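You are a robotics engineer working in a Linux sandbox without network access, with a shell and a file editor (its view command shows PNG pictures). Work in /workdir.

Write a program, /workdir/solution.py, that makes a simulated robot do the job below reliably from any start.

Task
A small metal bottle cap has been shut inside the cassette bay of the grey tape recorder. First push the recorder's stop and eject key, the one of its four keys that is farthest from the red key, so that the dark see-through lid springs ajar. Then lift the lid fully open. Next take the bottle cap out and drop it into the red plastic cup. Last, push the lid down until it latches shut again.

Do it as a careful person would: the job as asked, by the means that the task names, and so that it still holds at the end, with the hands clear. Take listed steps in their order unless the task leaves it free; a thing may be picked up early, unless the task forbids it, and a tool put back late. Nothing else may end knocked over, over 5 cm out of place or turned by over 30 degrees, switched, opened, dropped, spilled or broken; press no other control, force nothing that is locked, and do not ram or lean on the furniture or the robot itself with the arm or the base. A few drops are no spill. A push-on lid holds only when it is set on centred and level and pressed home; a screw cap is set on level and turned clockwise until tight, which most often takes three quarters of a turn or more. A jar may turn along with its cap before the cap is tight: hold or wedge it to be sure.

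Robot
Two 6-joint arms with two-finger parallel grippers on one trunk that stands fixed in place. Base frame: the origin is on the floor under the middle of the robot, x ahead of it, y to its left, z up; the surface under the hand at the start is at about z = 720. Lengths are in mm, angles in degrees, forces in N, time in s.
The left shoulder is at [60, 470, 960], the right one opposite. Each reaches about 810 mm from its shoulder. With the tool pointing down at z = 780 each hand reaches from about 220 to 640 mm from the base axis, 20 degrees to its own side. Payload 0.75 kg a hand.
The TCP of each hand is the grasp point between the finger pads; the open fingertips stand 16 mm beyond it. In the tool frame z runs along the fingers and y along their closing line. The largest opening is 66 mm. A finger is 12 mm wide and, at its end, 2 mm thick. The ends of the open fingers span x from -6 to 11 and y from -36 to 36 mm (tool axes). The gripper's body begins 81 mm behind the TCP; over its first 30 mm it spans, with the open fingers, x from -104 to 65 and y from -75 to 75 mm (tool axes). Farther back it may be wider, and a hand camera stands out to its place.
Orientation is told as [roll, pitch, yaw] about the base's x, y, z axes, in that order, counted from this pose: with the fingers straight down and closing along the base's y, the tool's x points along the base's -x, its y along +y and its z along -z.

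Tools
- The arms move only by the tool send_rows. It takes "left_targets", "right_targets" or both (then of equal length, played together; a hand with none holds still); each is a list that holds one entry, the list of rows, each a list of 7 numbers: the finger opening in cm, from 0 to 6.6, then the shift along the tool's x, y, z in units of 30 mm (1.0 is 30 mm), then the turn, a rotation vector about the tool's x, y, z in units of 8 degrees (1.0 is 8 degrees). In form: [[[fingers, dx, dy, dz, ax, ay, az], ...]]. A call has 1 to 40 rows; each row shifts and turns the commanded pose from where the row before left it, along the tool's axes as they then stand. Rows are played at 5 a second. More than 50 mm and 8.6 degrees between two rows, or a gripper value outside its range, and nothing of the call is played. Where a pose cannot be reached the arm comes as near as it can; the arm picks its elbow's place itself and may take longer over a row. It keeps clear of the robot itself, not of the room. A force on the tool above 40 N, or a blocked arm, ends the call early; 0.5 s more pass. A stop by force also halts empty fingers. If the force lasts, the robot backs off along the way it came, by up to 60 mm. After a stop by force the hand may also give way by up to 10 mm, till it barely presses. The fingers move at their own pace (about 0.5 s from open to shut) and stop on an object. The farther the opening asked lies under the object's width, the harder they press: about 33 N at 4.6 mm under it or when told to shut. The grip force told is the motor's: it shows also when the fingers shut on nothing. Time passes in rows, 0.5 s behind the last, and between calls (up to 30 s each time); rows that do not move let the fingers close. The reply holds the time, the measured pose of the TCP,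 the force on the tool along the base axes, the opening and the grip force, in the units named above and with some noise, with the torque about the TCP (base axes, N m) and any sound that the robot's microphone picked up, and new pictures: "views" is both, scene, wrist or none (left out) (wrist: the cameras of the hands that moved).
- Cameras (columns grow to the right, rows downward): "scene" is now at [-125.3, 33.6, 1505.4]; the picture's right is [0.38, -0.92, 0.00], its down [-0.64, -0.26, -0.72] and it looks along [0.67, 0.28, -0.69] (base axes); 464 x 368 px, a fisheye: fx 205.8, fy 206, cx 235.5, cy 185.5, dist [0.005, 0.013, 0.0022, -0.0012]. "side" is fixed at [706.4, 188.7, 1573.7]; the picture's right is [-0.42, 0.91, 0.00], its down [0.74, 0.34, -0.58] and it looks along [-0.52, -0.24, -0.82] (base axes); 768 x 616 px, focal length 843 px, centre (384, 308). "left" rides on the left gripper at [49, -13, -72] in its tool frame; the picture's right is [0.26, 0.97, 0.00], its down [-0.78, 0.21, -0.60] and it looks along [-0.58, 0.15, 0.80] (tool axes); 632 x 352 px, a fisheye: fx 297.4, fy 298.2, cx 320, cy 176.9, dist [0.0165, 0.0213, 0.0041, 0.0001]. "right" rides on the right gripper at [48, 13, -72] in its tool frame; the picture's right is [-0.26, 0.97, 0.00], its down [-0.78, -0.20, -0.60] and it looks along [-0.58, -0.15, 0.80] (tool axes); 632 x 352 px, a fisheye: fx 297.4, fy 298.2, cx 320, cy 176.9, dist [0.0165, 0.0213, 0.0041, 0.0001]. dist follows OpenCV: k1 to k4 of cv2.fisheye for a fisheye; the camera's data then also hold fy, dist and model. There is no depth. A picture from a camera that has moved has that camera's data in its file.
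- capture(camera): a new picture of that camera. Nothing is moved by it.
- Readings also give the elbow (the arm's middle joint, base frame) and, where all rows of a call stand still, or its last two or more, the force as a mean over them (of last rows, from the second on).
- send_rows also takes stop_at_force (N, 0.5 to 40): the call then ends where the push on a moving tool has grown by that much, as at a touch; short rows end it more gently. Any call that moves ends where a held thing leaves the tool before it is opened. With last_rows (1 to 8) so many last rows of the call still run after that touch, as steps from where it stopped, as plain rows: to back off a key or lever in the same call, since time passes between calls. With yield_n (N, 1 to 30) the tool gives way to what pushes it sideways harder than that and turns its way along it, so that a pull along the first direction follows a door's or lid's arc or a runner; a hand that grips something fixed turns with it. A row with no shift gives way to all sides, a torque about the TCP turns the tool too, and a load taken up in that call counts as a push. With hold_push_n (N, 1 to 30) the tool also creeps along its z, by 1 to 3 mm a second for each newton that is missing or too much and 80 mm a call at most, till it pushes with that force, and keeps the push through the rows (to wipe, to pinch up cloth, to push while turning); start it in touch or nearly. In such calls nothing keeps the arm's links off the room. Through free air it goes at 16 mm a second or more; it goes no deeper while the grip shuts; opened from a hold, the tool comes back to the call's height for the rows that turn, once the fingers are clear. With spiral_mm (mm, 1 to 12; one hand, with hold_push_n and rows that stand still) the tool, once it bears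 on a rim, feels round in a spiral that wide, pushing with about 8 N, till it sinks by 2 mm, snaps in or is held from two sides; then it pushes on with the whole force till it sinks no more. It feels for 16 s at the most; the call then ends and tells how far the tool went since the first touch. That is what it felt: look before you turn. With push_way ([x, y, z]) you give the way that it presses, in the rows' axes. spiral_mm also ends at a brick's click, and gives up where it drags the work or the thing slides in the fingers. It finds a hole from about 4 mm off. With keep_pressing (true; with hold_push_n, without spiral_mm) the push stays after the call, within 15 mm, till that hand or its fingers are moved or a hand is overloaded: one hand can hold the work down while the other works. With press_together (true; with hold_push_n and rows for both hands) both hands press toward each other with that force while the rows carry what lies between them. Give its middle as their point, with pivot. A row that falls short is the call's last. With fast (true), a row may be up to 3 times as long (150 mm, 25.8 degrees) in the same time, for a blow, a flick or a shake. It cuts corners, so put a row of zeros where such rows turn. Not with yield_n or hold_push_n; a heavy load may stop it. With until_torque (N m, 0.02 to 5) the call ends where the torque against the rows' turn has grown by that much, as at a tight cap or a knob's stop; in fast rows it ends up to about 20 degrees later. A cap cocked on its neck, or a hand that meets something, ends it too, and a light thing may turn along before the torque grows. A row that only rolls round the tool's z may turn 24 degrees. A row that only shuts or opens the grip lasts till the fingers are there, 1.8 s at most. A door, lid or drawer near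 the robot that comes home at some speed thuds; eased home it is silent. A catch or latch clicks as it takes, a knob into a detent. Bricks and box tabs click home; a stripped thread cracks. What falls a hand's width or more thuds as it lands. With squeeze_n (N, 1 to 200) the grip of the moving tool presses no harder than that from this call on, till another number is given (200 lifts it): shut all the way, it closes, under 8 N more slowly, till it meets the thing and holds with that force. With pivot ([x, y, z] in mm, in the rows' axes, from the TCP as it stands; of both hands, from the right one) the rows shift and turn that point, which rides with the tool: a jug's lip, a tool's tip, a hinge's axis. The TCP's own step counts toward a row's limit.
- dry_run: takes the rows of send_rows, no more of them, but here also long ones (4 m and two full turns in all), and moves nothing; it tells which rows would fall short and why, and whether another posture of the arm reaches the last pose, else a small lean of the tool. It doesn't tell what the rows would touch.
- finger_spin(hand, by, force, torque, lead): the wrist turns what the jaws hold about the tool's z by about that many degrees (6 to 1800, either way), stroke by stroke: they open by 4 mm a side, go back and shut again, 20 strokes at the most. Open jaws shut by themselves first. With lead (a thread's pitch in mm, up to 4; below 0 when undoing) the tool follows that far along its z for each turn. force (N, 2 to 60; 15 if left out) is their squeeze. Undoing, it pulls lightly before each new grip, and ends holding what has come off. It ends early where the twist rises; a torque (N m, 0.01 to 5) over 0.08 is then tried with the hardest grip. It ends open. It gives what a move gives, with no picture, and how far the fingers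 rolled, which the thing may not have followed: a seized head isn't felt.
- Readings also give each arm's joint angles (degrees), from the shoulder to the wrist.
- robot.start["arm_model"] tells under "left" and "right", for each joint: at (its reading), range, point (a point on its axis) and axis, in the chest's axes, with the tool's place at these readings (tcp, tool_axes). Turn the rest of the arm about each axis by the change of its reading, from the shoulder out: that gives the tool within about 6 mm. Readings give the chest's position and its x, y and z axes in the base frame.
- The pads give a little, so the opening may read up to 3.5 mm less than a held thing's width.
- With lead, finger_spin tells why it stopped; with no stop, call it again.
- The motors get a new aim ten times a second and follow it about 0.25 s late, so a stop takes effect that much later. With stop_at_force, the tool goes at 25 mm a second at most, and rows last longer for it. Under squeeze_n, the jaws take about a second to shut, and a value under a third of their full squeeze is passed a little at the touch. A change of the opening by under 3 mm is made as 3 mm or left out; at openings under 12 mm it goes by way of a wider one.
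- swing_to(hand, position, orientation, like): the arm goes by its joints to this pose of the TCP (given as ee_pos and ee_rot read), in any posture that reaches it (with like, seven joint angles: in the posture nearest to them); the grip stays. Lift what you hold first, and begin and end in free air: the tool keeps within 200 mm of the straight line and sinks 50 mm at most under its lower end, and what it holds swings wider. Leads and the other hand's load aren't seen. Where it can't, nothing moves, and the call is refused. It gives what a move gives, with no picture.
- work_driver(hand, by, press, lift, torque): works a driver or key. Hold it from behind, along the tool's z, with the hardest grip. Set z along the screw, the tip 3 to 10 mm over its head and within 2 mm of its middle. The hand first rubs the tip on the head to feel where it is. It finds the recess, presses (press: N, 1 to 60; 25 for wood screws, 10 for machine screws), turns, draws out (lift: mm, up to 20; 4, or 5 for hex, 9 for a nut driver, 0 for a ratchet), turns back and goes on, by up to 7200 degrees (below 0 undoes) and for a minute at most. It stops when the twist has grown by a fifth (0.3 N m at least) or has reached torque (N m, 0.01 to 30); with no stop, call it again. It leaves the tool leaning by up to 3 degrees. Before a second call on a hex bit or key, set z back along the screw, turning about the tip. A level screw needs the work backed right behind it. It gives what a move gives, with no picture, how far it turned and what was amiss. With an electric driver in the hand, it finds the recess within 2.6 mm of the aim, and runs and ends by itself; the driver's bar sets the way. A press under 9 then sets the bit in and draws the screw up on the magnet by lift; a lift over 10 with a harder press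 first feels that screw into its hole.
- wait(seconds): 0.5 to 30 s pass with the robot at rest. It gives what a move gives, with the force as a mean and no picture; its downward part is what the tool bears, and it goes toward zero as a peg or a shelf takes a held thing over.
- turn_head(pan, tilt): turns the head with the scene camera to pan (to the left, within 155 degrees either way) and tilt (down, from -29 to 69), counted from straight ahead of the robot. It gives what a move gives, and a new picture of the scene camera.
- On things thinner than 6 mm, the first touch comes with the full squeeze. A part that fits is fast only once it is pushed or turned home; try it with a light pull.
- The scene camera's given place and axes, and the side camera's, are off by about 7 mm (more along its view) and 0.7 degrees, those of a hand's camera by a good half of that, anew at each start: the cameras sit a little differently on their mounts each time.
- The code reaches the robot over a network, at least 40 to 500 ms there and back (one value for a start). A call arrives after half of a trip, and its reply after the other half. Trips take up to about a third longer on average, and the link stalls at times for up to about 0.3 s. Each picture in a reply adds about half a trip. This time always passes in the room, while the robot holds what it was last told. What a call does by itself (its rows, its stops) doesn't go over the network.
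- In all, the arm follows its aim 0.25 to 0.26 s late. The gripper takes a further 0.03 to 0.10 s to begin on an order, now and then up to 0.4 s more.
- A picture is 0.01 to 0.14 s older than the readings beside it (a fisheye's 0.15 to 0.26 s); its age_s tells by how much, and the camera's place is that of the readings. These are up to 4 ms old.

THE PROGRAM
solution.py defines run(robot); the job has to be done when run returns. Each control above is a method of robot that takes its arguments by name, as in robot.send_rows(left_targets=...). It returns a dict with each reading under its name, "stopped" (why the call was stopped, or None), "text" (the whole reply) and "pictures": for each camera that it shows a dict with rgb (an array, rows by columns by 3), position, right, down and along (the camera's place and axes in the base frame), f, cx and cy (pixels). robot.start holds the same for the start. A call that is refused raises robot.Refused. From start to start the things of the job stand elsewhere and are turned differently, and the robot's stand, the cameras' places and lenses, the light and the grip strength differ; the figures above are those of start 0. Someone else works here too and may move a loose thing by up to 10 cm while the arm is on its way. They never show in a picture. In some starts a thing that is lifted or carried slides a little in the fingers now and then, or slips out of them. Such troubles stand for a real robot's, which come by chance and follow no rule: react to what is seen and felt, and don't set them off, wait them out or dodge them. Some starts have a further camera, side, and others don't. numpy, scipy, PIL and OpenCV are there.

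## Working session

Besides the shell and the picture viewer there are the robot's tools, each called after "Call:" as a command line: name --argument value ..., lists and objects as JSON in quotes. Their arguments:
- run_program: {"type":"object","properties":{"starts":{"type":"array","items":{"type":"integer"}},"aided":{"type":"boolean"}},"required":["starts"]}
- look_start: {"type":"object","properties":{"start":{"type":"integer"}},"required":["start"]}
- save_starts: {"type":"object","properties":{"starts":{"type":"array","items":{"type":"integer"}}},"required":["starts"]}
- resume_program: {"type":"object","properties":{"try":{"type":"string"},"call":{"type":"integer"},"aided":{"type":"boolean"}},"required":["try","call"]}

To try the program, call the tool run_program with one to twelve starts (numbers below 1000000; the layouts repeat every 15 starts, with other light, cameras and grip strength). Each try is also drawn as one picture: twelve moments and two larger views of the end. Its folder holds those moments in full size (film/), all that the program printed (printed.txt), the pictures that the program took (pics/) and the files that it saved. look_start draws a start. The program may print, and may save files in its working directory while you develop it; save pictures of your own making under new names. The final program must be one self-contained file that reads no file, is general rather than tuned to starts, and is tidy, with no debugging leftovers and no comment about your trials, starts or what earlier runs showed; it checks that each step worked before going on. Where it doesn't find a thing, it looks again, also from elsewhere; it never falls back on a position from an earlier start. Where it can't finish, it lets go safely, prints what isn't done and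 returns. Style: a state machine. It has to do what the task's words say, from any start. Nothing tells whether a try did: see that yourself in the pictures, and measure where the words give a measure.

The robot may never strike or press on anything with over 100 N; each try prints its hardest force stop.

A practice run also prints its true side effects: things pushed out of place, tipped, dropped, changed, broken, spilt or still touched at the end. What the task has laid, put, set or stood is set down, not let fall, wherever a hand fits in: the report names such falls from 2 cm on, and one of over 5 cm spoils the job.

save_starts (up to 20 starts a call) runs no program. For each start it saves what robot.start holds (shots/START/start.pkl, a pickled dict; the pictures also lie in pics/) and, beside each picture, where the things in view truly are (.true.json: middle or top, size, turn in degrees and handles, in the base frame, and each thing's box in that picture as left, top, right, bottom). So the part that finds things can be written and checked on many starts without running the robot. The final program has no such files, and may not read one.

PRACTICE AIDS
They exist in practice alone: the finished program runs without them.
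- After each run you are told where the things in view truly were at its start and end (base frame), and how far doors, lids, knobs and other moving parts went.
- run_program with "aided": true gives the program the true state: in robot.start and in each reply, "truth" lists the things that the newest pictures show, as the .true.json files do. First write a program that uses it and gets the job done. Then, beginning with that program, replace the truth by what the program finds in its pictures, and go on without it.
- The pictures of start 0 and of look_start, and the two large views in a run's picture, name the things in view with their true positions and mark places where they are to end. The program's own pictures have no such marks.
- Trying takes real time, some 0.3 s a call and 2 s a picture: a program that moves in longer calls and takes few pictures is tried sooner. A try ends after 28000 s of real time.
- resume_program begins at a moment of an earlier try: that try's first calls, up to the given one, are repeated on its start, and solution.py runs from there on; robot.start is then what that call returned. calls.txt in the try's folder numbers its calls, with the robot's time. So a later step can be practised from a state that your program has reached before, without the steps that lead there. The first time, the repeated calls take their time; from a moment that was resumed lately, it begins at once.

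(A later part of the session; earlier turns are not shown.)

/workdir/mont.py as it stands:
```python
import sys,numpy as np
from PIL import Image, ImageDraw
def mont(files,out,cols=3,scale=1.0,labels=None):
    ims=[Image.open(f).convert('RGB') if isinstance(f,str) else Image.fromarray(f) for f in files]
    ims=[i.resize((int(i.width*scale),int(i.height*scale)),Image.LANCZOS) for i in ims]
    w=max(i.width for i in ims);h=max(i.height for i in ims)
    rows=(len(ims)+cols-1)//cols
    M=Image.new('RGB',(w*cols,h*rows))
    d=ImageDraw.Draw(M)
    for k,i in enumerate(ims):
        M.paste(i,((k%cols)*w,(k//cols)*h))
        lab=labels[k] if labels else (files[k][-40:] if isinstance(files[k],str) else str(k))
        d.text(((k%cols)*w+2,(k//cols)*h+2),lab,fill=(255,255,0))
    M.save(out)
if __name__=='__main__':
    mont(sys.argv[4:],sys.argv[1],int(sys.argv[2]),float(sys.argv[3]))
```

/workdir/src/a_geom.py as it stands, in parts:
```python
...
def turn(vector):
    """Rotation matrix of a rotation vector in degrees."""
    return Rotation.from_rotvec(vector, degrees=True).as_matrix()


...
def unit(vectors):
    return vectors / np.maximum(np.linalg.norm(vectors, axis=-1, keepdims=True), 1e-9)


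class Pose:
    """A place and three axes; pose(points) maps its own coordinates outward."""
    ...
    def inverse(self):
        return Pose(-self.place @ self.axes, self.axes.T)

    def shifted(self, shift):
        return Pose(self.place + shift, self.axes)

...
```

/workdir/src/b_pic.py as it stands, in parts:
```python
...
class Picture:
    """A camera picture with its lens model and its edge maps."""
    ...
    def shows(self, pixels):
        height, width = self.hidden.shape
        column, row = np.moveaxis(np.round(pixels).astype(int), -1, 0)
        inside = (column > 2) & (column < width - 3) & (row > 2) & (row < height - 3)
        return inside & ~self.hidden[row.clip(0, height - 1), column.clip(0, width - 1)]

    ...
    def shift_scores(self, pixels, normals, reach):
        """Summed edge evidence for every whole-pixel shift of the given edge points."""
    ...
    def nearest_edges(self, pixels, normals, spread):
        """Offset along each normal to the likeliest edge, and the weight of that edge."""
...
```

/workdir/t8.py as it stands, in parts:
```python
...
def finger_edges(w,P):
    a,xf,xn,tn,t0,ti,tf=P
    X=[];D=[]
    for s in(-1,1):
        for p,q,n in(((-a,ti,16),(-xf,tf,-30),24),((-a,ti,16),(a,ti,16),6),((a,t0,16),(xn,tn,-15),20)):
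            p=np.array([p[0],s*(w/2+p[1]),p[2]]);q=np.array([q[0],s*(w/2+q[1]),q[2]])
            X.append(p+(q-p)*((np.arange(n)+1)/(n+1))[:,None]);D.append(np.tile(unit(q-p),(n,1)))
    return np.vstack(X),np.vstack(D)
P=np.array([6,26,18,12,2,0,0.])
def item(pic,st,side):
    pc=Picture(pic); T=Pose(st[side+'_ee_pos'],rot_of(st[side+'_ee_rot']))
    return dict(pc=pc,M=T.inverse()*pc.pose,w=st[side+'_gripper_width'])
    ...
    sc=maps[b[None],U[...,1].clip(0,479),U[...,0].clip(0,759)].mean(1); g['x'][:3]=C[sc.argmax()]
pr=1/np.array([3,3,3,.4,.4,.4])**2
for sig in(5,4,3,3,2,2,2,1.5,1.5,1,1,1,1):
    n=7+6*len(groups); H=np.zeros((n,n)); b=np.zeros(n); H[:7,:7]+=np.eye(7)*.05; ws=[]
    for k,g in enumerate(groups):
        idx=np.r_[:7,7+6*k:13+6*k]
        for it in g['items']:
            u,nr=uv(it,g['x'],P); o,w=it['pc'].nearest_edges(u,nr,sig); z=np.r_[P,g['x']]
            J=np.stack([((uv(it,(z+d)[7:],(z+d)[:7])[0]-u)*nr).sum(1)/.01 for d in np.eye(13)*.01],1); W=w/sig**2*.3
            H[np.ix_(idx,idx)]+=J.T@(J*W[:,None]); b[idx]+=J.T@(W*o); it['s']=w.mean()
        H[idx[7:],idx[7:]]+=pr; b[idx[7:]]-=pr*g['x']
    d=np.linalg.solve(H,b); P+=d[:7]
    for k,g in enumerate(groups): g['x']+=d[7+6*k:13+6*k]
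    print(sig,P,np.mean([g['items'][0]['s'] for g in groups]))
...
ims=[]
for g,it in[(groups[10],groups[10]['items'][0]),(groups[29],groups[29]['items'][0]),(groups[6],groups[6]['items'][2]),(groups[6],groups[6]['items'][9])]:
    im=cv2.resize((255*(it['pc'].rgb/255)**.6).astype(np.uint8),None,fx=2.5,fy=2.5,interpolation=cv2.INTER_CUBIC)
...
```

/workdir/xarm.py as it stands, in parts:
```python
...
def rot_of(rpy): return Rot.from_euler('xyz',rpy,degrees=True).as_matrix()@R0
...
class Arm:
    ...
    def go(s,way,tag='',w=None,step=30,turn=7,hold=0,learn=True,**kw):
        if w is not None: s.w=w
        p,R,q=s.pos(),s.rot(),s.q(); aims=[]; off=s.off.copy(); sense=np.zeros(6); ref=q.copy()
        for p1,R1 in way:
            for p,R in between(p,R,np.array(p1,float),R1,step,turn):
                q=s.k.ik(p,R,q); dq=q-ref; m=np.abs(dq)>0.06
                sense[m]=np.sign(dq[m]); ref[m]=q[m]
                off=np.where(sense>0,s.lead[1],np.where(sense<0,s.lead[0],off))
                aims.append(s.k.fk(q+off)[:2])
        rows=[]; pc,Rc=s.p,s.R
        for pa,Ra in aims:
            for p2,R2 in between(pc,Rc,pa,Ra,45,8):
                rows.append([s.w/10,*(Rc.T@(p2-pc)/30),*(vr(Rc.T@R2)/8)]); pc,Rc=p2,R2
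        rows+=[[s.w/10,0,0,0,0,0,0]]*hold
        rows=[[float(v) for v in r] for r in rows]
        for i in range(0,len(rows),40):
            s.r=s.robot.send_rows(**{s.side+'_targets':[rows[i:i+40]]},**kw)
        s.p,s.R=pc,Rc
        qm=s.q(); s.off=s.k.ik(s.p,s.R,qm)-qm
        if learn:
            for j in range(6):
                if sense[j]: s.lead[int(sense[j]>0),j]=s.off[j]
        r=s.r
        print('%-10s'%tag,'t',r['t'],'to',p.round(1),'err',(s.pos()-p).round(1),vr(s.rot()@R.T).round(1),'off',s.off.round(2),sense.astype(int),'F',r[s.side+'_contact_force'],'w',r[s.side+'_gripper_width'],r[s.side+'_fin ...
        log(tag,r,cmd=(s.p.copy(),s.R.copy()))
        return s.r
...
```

View /workdir/v/a.png

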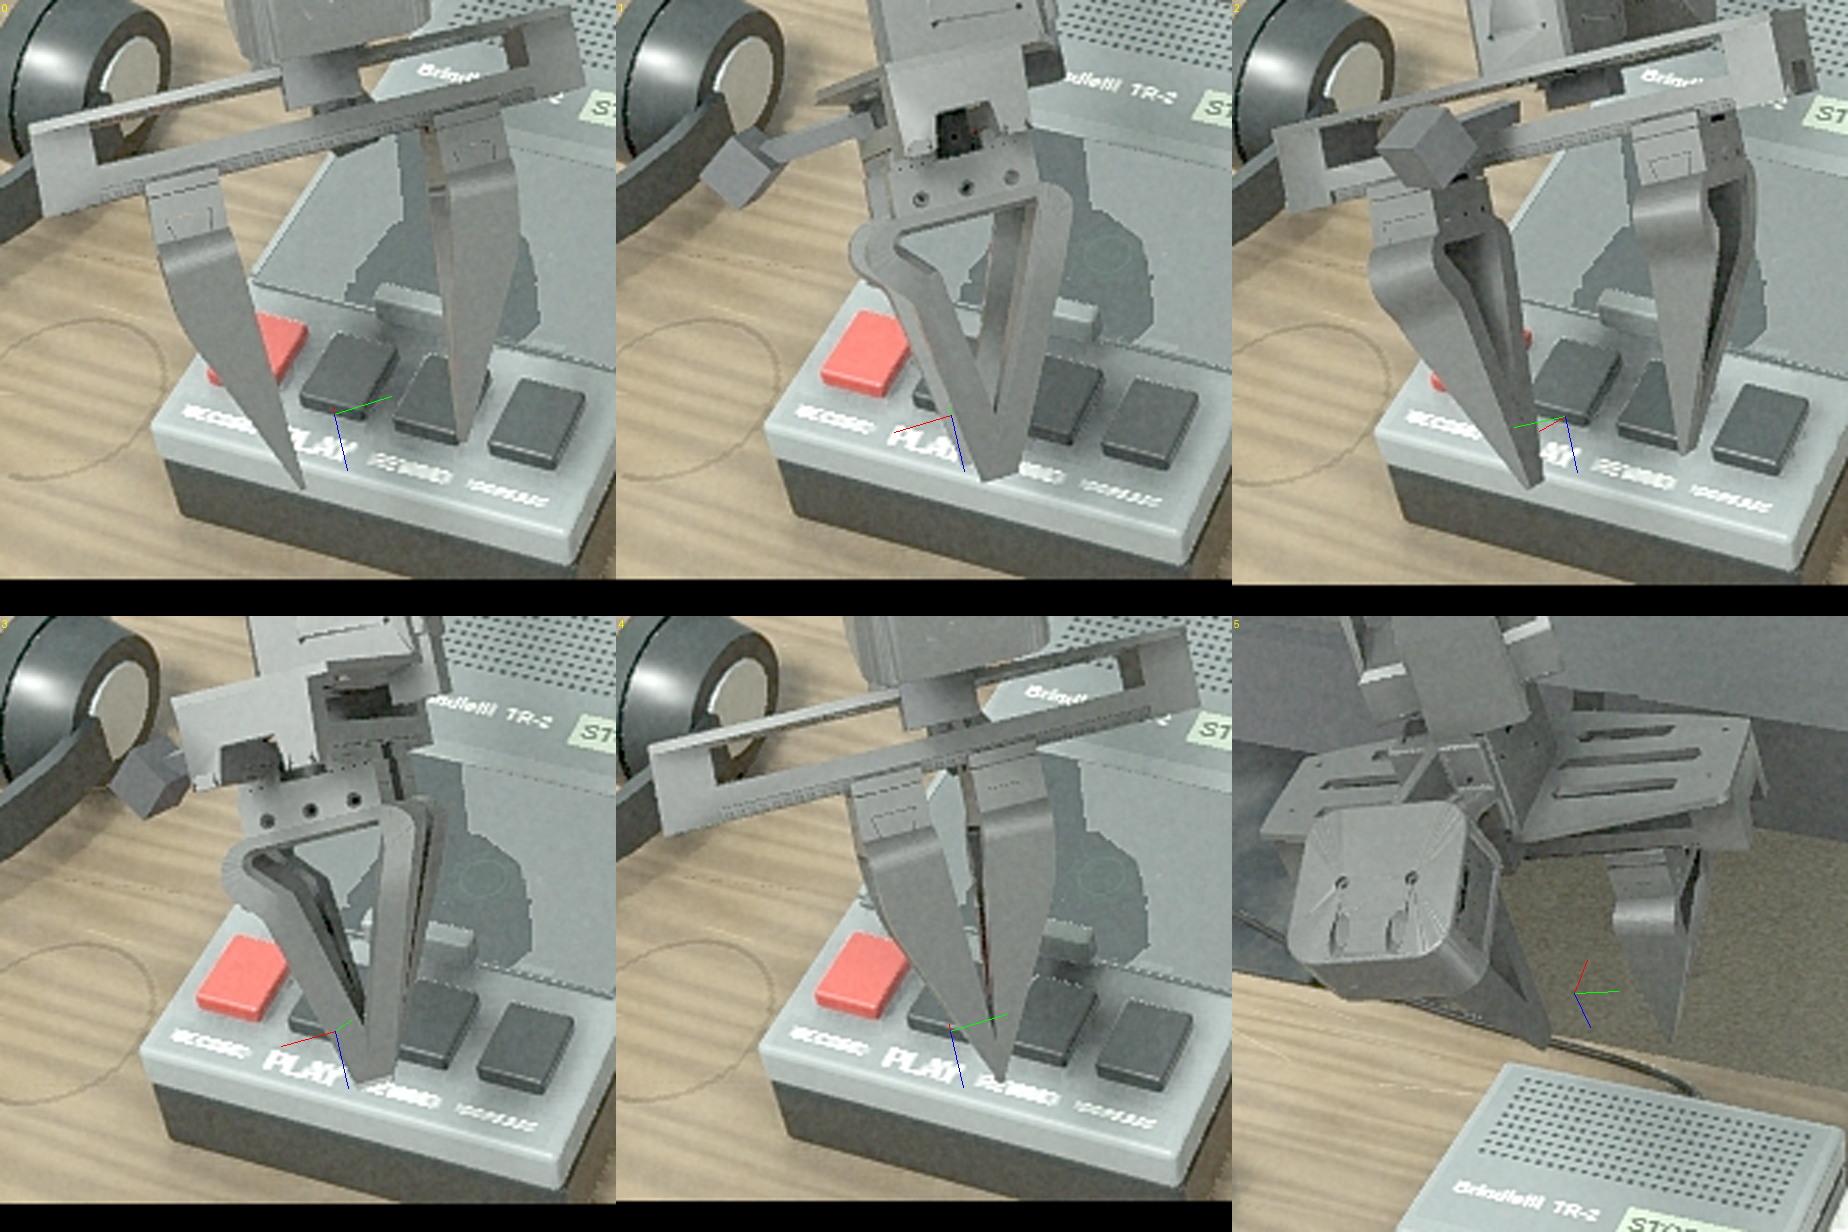

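```bash
cd /workdir; python3 - <<'EOF'
s=open('t8.py').read()
s=s.replace("a,xf,xn,tn,t0,ti,tf=P","a,b,xf,xn,tn,t0,ti,tf,zb=P")
s=s.replace("(((-a,ti,16),(-xf,tf,-30),24),((-a,ti,16),(a,ti,16),6),((a,t0,16),(xn,tn,-15),20))","(((b,ti,zb),(-xf,tf,-30),24),((b,ti,zb),(a,ti,16),6),((a,t0,16),(xn,tn,-10),20))")
s=s.replace("P=np.array([6,26,18,12,2,0,0.])","P=np.array([9.7,1,15.3,13.6,13.5,-.6,-1.1,3.3,16])")
s=s.replace("n=7+6*len","n=9+6*len").replace("H[:7,:7]+=np.eye(7)*.05","H[:9,:9]+=np.eye(9)*.05").replace("np.r_[:7,7+6*k:13+6*k]","np.r_[:9,9+6*k:15+6*k]").replace("(z+d)[7:],(z+d)[:7]","(z+d)[9:],(z+d)[:9]").replace("np.eye(13)","np.eye(15)").replace("idx[7:]","idx[9:]").replace("P+=d[:7]","P+=d[:9]").replace("d[7+6*k:13+6*k]","d[9+6*k:15+6*k]").replace("['items'][9]","['items'][4]")
s=s.replace("for sig in(5,4,3,3,2,2,2,1.5,1.5,1,1,1,1)","for sig in(5,4,4,3,3,3,3,2,2,2,2,1.5,1.5,1,1,1,1)").replace("np.array([3,3,3,.4,.4,.4])","np.array([3.5,3.5,3.5,.5,.5,.5])")
open('t8.py','w').write(s)
EOF
python3 t8.py
```

```text
[66.1, 66.1, 0.0, 0.0, 45.2, 45.2, 45.2, 43.7, 45.2]
5 [ 9.46 -0.13 15.1  14.74 10.87 -0.51 -0.43  3.45 13.99] 0.7867888577907799
4 [ 9.45 -0.25 15.09 14.7  10.95 -0.4  -0.4   3.44 13.93] 0.7974955944281243
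4 [ 9.46 -0.27 15.13 14.67 11.06 -0.41 -0.38  3.45 14.01] 0.8038037219559087
3 [ 9.49 -0.26 15.21 14.74 11.02 -0.26 -0.39  3.47 14.29] 0.7916750165501216
3 [ 9.47 -0.24 15.19 14.75 11.04 -0.17 -0.39  3.45 14.35] 0.7995978202798014
3 [ 9.46 -0.25 15.19 14.75 11.04 -0.13 -0.39  3.46 14.36] 0.8010961603958258
3 [ 9.44 -0.25 15.2  14.76 11.03 -0.08 -0.38  3.46 14.38] 0.8014691105417953
2 [ 9.5  -0.18 15.31 14.83 11.1   0.14 -0.41  3.48 14.79] 0.7795434360380107
2 [ 9.46 -0.18 15.4  14.86 11.09  0.32 -0.4   3.53 14.89] 0.7913585778151804
2 [ 9.46 -0.19 15.4  14.86 11.1   0.33 -0.39  3.52 14.94] 0.7932598129299812
2 [ 9.45 -0.2  15.4  14.86 11.08  0.35 -0.38  3.52 14.95] 0.793471429625545
1.5 [ 9.51 -0.12 15.49 14.89 11.22  0.46 -0.42  3.55 15.18] 0.7745946039758105
1.5 [ 9.53 -0.12 15.51 14.84 11.37  0.46 -0.41  3.55 15.22] 0.7783580613129863
1 [ 9.55 -0.08 15.69 14.82 11.67  0.67 -0.43  3.62 15.46] 0.7428707155601455
1 [ 9.53 -0.1  15.82 14.77 11.83  0.79 -0.42  3.68 15.55] 0.7502820943905486
1 [ 9.5  -0.13 15.87 14.73 11.93  0.84 -0.4   3.71 15.57] 0.7519735643207385
1 [ 9.49 -0.14 15.9  14.7  12.    0.87 -0.39  3.73 15.6 ] 0.7521026074622451
0right [ 4.62  3.07 -1.2  -0.17  0.   -0.02] 0.82
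0left [-3.11 -1.14 -4.48 -0.21  0.06  0.37] 0.79
1right [ 1.37 -0.4   5.73  0.19 -0.08 -0.04] 0.81
1left [ 5.42 -3.74 -3.58 -0.03  0.08  0.19] 0.72
2right [ 1.14  1.82 -8.42 -0.06 -0.15 -0.04] 0.69
2left [-2.73  5.07  2.13 -0.14  0.12 -0.  ] 0.71
3right [ 2.3  -1.1   0.85  0.35  0.28  0.36] 0.4
3left [-2.73  2.08  1.62  0.21 -0.25 -0.1 ] 0.75
4right [ 2.95 -0.73 -2.85 -0.33 -0.27  0.51] 0.8
4left [-5.89  9.63  7.83 -0.33 -0.11  0.9 ] 0.66
5right [-4.29 -1.36  1.34  0.01 -0.24 -0.04] 0.82
5left [ 2.7   0.47  1.76  0.15  0.14 -0.24] 0.73
6right [ 1.25 -2.21 -2.41  0.06  0.06  0.21] 0.77
6left [-1.42  2.38 -1.65  0.09  0.02 -0.25] 0.75
7right [-0.37  2.12  3.35 -0.25  0.12  0.14] 0.79
7left [-2.11 -2.17  4.69  0.05  0.02 -0.  ] 0.69
8right [-2.29  0.61 -1.1  -0.13 -0.01 -0.1 ] 0.75
8left [ 1.85  1.16  1.85  0.09  0.18 -0.25] 0.71
9right [-3.78 -2.64  5.    0.09 -0.11 -0.06] 0.8
9left [-0.34  3.83  3.77 -0.18  0.19  0.13] 0.75
10right [-1.47 -0.41  5.15  0.07 -0.13 -0.24] 0.79
10left [ 3.48  2.25 -4.22 -0.35  0.18  0.07] 0.77
11right [ 3.67  1.28 -7.25  0.17 -0.01  0.02] 0.82
11left [-3.02  7.7   8.08 -0.22  0.18  0.67] 0.63
12right [ 4.69  1.18  2.49 -0.16  0.15  0.47] 0.83
12left [-2.33  4.01  4.19  0.18  0.03 -0.07] 0.79
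13right [-3.5   0.95  4.73 -0.01 -0.1   0.16] 0.79
13left [-0.91  2.6   5.93 -0.05  0.09 -0.33] 0.75
14right [ 5.1  -0.65 -2.51  0.12  0.1   0.19] 0.74
14left [-1.86 -1.41  3.84  0.19 -0.05  0.28] 0.79
15right [-1.34  0.34 -1.31 -0.02 -0.12  0.36] 0.8
15left [-0.44  4.18  8.19  0.2   0.18 -0.19] 0.77
16right [-1.95 -1.37  0.21 -0.31  0.03  0.35] 0.82
16left [ 1.48 -0.07 -0.61  0.3   0.02 -0.41] 0.81
17right [ 5.28  0.6  -4.65 -0.25  0.04  0.47] 0.75
17left [ 2.46  2.12  5.91 -0.05  0.2  -0.06] 0.77
18right [-2.81 -1.86  2.44  0.03 -0.07  0.32] 0.81
18left [-5.73  1.82  8.72 -0.13 -0.11  0.91] 0.65
19right [ 5.89  2.91 -1.64 -0.1   0.02 -0.23] 0.75
19left [-1.19  0.24  6.28 -0.04  0.08 -0.13] 0.76
[ 0.82  0.11 -0.1  -0.04 -0.02  0.14] [-0.82  2.05  3.01 -0.01  0.06  0.07] [3.2  2.67 4.29 0.18 0.13 0.31]
[np.float64(0.4), np.float64(0.46), np.float64(0.59), np.float64(0.37), np.float64(0.54), np.float64(0.45), np.float64(0.52), np.float64(0.46), np.float64(0.41)]
```

View /workdir/v/a.png

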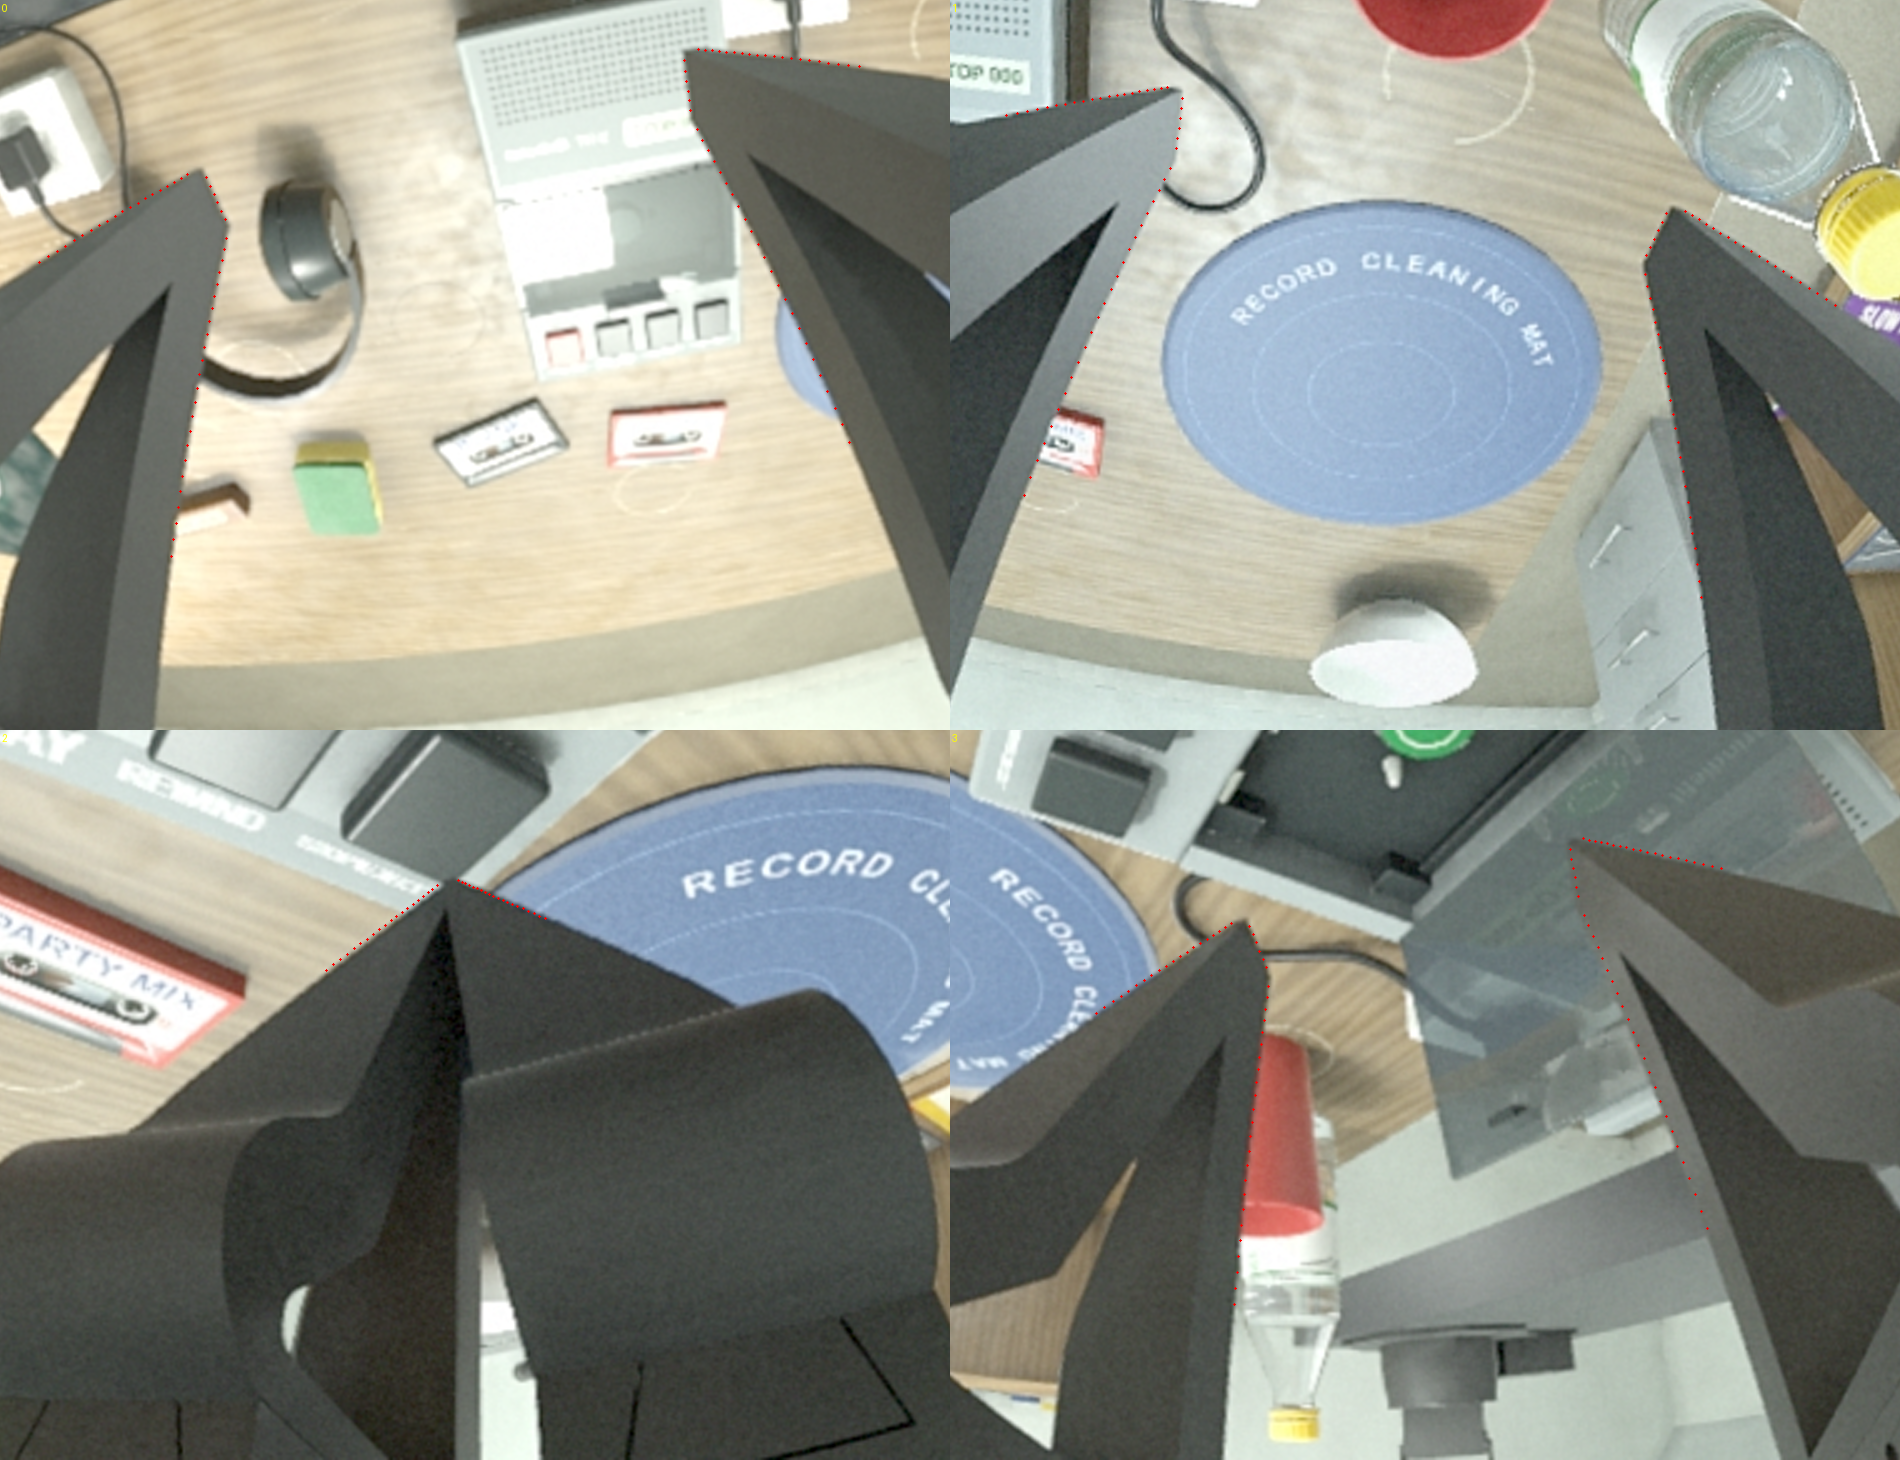

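```bash
cd /workdir; cat > src/c_fit.py <<'EOF'


# ---------------------------------------------------------------- edge fitting

@dataclass
class Fit:
    values: np.ndarray
    covariance: np.ndarray
    seen: int = 0
    quality: float = 0.0
    merit: float = -np.inf


class EdgeFitter:
    """Fits the values of a model to the edges in a picture, given a Gaussian prior.

    The model maps values to edge points and their directions, in the camera's axes;
    its second function tells which of those points the camera can see.
    """

    def __init__(self, picture, edges, visible, guess, covariance):
        self.picture, self.edges, self.visible = picture, edges, visible
        self.guess, self.covariance = np.array(guess, float), covariance
        self.stiffness = np.linalg.inv(covariance)

    def pixels(self, values):
        return self.picture.pixels(self.edges(values)[0])

    def outline(self, values, clip=True):
        points, directions = self.edges(values)
        pixels = self.picture.pixels(points)
        tangents = unit(self.picture.pixels(points + 0.5 * directions) - pixels)
        used = self.visible(values) & (self.picture.shows(pixels) if clip else points[:, 2] > 0)
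        return used, pixels[used], tangents[used] @ [[0, 1], [-1, 0]]

    def motion(self, values, used):
        """How the used pixels move with each value."""
        base = self.pixels(values)[used]
        return np.stack([(self.pixels(values + step)[used] - base) / 0.01
                         for step in 0.01 * np.eye(len(values))], -1)

    def candidates(self, count, draws=60):
        """Best values among draws from the prior, each slid over the picture as a whole."""
        used, pixels, normals = self.outline(self.guess)
        if used.sum() < 12:
            return []
        slide = self.motion(self.guess, used).mean(0)
        scatter = slide @ self.covariance @ slide.T
        gain = self.covariance @ slide.T @ np.linalg.inv(scatter)
        reach = int(np.clip(3.5 * np.sqrt(scatter.diagonal().max()), 5, 50))
        shifts = np.stack(np.meshgrid(*[np.arange(-reach, reach + 1)] * 2), -1)
        unlikely = np.einsum("...i,ij,...j", shifts, np.linalg.inv(scatter), shifts)
        steps = np.random.default_rng(0).multivariate_normal(0 * self.guess, self.covariance, draws)
        steps[0] = 0
        found = []
        for step in steps - steps @ slide.T @ gain.T:
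            used, pixels, normals = self.outline(self.guess + step, clip=False)
            scores = self.picture.shift_scores(pixels[::2], normals[::2], reach) - 0.1 * unlikely
            best = np.unravel_index(scores.argmax(), scores.shape)
            found.append((scores[best], self.guess + step + gain @ shifts[best]))
        return [values for _, values in sorted(found, key=lambda item: -item[0])[:count]]

    def refine(self, values):
        values = np.array(values)
        for spread in (4, 3, 3, 2, 2, 1.5, 1.5, 1.2, 1.2):
            used, pixels, normals = self.outline(values)
            if used.sum() < 12:
                return Fit(self.guess, self.covariance)
            offsets, weights = self.picture.nearest_edges(pixels, normals, spread)
            slope = np.einsum("ij,ijk->ik", normals, self.motion(values, used))
            weighted = slope.T * weights * 0.3 / spread ** 2
            covariance = np.linalg.inv(weighted @ slope + self.stiffness)
            values += covariance @ (weighted @ offsets + self.stiffness @ (self.guess - values))
        strain = (values - self.guess) @ self.stiffness @ (values - self.guess)
        return Fit(values, covariance, used.sum(), weights.mean(), (weights - 0.2).sum() - 0.4 * strain)

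    def solve(self, count=6):
        fits = [self.refine(values) for values in [self.guess] + self.candidates(count)]
        return max(fits, key=lambda fit: fit.merit)


def line_points(lines, spacing):
    """Points along straight lines, and the direction at each."""
    points, directions = [], []
    for start, end in np.array(lines, float):
        count = max(2, int(np.linalg.norm(end - start) / spacing))
        points.append(start + (end - start) * np.linspace(0, 1, count + 2)[1:-1, None])
        directions.append(np.tile(unit(end - start), (count, 1)))
    return np.vstack(points), np.vstack(directions)


def box_lines(low, high):
    """The edges of a box that are long enough to be seen."""
    corners = np.unique([[(low, high)[k >> axis & 1][axis] for axis in range(3)] for k in range(8)], axis=0)
    return [(a, b) for a, b in itertools.combinations(corners, 2)
            if np.count_nonzero(a - b) == 1 and np.abs(a - b).sum() > 12]


def box_hides(low, high, points, eye):
    way = eye - points + 1e-9
    near, far = (np.add(low, 0.3) - points) / way, (np.subtract(high, 0.3) - points) / way
    enter, leave = np.minimum(near, far).max(1), np.maximum(near, far).min(1)
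    return (enter < leave) & (leave > 0) & (enter < 1)


# ---------------------------------------------------------------- shapes

class Fingers:
    """The fingers in the tool's axes, with the middle of their tips at x = 0."""
    CAMERA_SHIFT = np.array([-4.7, 0.0, 0.0])
    LINES = [((-4.8, -0.4, 15.8), (-20.6, 3.7, -30)), ((-4.8, -0.4, 15.8), (4.8, -0.4, 16)),
             ((4.8, 0.9, 16), (10, 12, -10))]
    PARTS = [[(-5, -0.5, 16), (5, -0.5, 16), (5, 1, 16), (-28, 4, -50), (14, 4, -30), (14, 20.5, -30)],
             [(13, 3, -28), (13, 21, -28), (27, 4, -40), (27, 23, -40), (27, 4, -52), (27, 23, -52),
              (-28, 4, -50), (-28, 4, -75), (15, 4, -75), (15, 23, -75)]]

    @staticmethod
    def opened(points, opening, side):
        return (np.asarray(points, float) + [0, opening / 2, 0]) * [1, side, 1]

    @classmethod
    def edges(cls, opening):
        return line_points(np.vstack([cls.opened(cls.LINES, opening, side) for side in (-1, 1)]), 1.5)

    @classmethod
    def mask(cls, picture, mount, opening):
        mask = np.zeros(picture.hidden.shape, np.uint8)
        for part, side in itertools.product(cls.PARTS, (-1, 1)):
            points = line_points(list(itertools.combinations(cls.opened(part, opening, side), 2)), 2)[0]
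            pixels = picture.pixels(mount.inverse()(points)).astype(np.int32)
            cv2.fillConvexPoly(mask, cv2.convexHull(pixels), 1)
        return cv2.dilate(mask, cv2.getStructuringElement(cv2.MORPH_ELLIPSE, (15, 15))) > 0


class Recorder:
    """The recorder about the middle of its top: x toward the keys, y from the red key to the eject key."""
    HEIGHT = 52.0
    CASE = (-124.5, -74.5, -16.7), (124.5, 74.5, 0)
    KEYS = [((79, y - 11.4, 0), (105.5, y + 11.4, 9)) for y in (-51, -17, 17, 51)]
    DISPLAY = (-58.8, 8, 0), (-42.2, 63.7, 0)
    BAY = (-22, -63.5, 0), (58.5, 63.5, 0)
    PLATE = (0, -70.4, -0.5), (84.5, 70.4, 1.5)
    TAB = (81, -19.6, 1.5), (87.5, 19.6, 14)
    RED_KEY = np.array([92.0, -51.0, 9.0])
    EJECT_KEY = np.array([92.0, 51.0, 9.0])
    BAY_FLOOR = -18.0

    def __init__(self):
        def outline(boxes, spacing):
            return line_points([line for box in boxes for line in box_lines(*box)], spacing)
        self.body = [outline([self.CASE], 5), outline(self.KEYS, 3.5), outline([self.DISPLAY], 4),
                     outline([self.BAY], 4)]
        self.lid = [outline([self.PLATE], 6), outline([self.TAB], 3.5)]
        parts = [len(points) for points, _ in self.body + self.lid]
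        self.in_bay = np.repeat([False, False, False, True, False, False], parts)
        self.on_lid = np.repeat([False, False, False, False, True, True], parts)
        self.points, self.directions = (np.vstack(column) for column in zip(*self.body + self.lid))

    @staticmethod
    def lid_pose(angle):
        return Pose([-20, 0, 2], turn([0, -angle, 0]))

    def edges(self, angle):
        lid, moves = self.lid_pose(angle), self.on_lid[:, None]
        return (np.where(moves, lid(self.points), self.points),
                np.where(moves, self.directions @ lid.axes.T, self.directions))

    def visible(self, angle, eye):
        points, to_lid = self.edges(angle)[0], self.lid_pose(angle).inverse()
        hidden = [box_hides(*box, points, eye) for box in [self.CASE] + self.KEYS]
        hidden += [box_hides(*box, to_lid(points), to_lid(eye)) for box in (self.PLATE, self.TAB)]
        return ~np.any(hidden, 0) & ~(self.in_bay & (angle < 45))
EOF
cat > src/0_head.py <<'EOF'
import itertools
from dataclasses import dataclass

EOF
cat > lib.py <<'EOF'
import glob,pickle
exec(''.join(open(f).read() for f in sorted(glob.glob('/workdir/src/*.py'))))
from cam import start
from xarm import rot_of
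from mont import mont
np.set_printoptions(suppress=True,linewidth=200,precision=2)
def overlay(pc,pix,k=2,mask=True,gamma=.7):
    im=(255*(pc.rgb/255)**gamma).astype(np.uint8)
    if mask: im[pc.hidden]=im[pc.hidden]*.6+np.array([0,0,60])
    im=cv2.resize(im,None,fx=k,fy=k,interpolation=cv2.INTER_CUBIC)
    for u in pix: cv2.circle(im,tuple(np.round((u+.5)*k-.5).astype(int)),1,(255,255,0),-1)
    return im
EOF
cat > t10.py <<'EOF'
from lib import *
import time
ims=[];A=[]
for s in range(20):
  for side in('right','left'):
    st=start(s); pc=Picture(st['pictures'][side]); M=Pose(st[side+'_ee_pos'],rot_of(st[side+'_ee_rot'])).inverse()*pc.pose
    M=M.shifted(Fingers.CAMERA_SHIFT); X,D=Fingers.edges(st[side+'_gripper_width'])
    def mount(v): return Pose(M.place+v[:3],turn(v[3:])@M.axes)
    def edges(v):
        C=mount(v).inverse(); return C(X),D@C.axes.T
    t=time.time()
    F=EdgeFitter(pc,edges,lambda v:np.ones(len(X),bool),np.zeros(6),np.diag(np.array([4,4,4,.4,.4,.4])**2)); f=F.solve()
    print(s,side,f.values,f.seen,round(f.quality,2),round(time.time()-t,2)); A.append(f.values)
    if s in(3,2,11) :
        pc.hidden=Fingers.mask(pc,mount(f.values),66); ims.append(overlay(pc,F.pixels(f.values),1.5))
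print(np.array(A)[::2].mean(0),np.array(A)[1::2].mean(0))
mont(ims,'v/a.png',2)
EOF
python3 t10.py
```

```text
0 right [ 4.57  3.2  -1.09 -0.11  0.02  0.02] 114 0.84 0.18
0 left [-3.05 -1.15 -4.33 -0.17 -0.01  0.33] 114 0.8 0.17
1 right [ 1.31 -0.39  5.75  0.16 -0.06 -0.01] 114 0.83 0.17
1 left [ 5.38 -3.82 -3.4  -0.03  0.08  0.12] 114 0.73 0.16
2 right [ 1.    1.85 -8.35 -0.06 -0.08 -0.01] 114 0.73 0.26
2 left [-2.68  5.11  2.22 -0.12  0.08  0.01] 114 0.74 0.25
3 right [ 2.29 -2.12 -0.25  0.13  0.06 -0.04] 114 0.78 0.25
3 left [-2.84  2.08  1.69  0.18 -0.17 -0.07] 114 0.77 0.16
4 right [ 2.86 -0.77 -2.9  -0.29 -0.17  0.43] 114 0.82 0.16
4 left [-3.35  5.86 -0.89 -0.07 -0.04 -0.04] 114 0.73 0.16
5 right [-4.46 -1.4   1.3  -0.   -0.11 -0.05] 114 0.83 0.16
5 left [ 2.79  0.52  1.89  0.14  0.08 -0.19] 114 0.76 0.16
6 right [ 1.23 -2.36 -2.31 -0.01  0.06  0.15] 114 0.79 0.17
6 left [-1.43  2.46 -1.53  0.1   0.01 -0.2 ] 114 0.76 0.16
7 right [-0.34  2.15  3.48 -0.21  0.07  0.13] 114 0.8 0.16
7 left [-2.08 -2.23  4.73  0.06 -0.01 -0.05] 114 0.72 0.17
8 right [-2.36  0.7  -0.97 -0.08  0.01 -0.06] 114 0.77 0.17
8 left [ 1.88  1.2   2.04  0.08  0.13 -0.21] 114 0.73 0.19
9 right [-3.86 -2.6   5.05  0.1  -0.03 -0.03] 114 0.82 0.23
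9 left [-0.26  3.84  3.81 -0.15  0.12  0.12] 114 0.77 0.23
10 right [-1.58 -0.35  5.13  0.09 -0.05 -0.2 ] 114 0.8 0.23
10 left [ 3.54  2.37 -4.21 -0.27  0.13  0.09] 114 0.79 0.23
11 right [ 3.66  1.18 -7.21  0.12  0.02 -0.01] 114 0.84 0.23
11 left [-0.38  4.02  0.37  0.08  0.01 -0.28] 114 0.72 0.15
12 right [ 4.77  1.01  2.71 -0.19  0.07  0.38] 114 0.84 0.16
12 left [-2.34  3.95  4.28  0.15  0.03 -0.09] 114 0.8 0.16
13 right [-3.58  0.9   4.79 -0.03 -0.06  0.13] 114 0.81 0.16
13 left [-0.88  2.75  6.03 -0.    0.06 -0.27] 114 0.76 0.16
14 right [ 5.15 -0.82 -2.5   0.07  0.08  0.1 ] 114 0.78 0.16
14 left [-1.96 -1.51  3.92  0.14  0.01  0.21] 114 0.81 0.15
15 right [-1.41  0.13 -1.38 -0.07 -0.05  0.27] 114 0.8 0.17
15 left [-0.42  4.16  8.3   0.19  0.15 -0.2 ] 114 0.78 0.16
16 right [-1.98 -1.38  0.32 -0.29  0.04  0.32] 114 0.83 0.19
16 left [ 1.5   0.04 -0.57  0.3   0.03 -0.33] 114 0.81 0.2
17 right [ 5.32  0.48 -4.61 -0.25  0.02  0.39] 114 0.77 0.17
17 left [ 2.51  2.17  6.05 -0.02  0.14 -0.05] 114 0.79 0.17
18 right [-2.87 -1.98  2.42 -0.01 -0.02  0.26] 114 0.82 0.17
18 left [-4.   -1.88  1.95  0.11 -0.09 -0.02] 114 0.72 0.17
19 right [ 5.77  3.08 -1.51 -0.04  0.06 -0.14] 114 0.79 0.16
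19 left [-1.17  0.33  6.35  0.01  0.04 -0.1 ] 114 0.77 0.17
[ 0.77  0.03 -0.11 -0.05 -0.01  0.1 ] [-0.46  1.51  1.94  0.04  0.04 -0.06]
```

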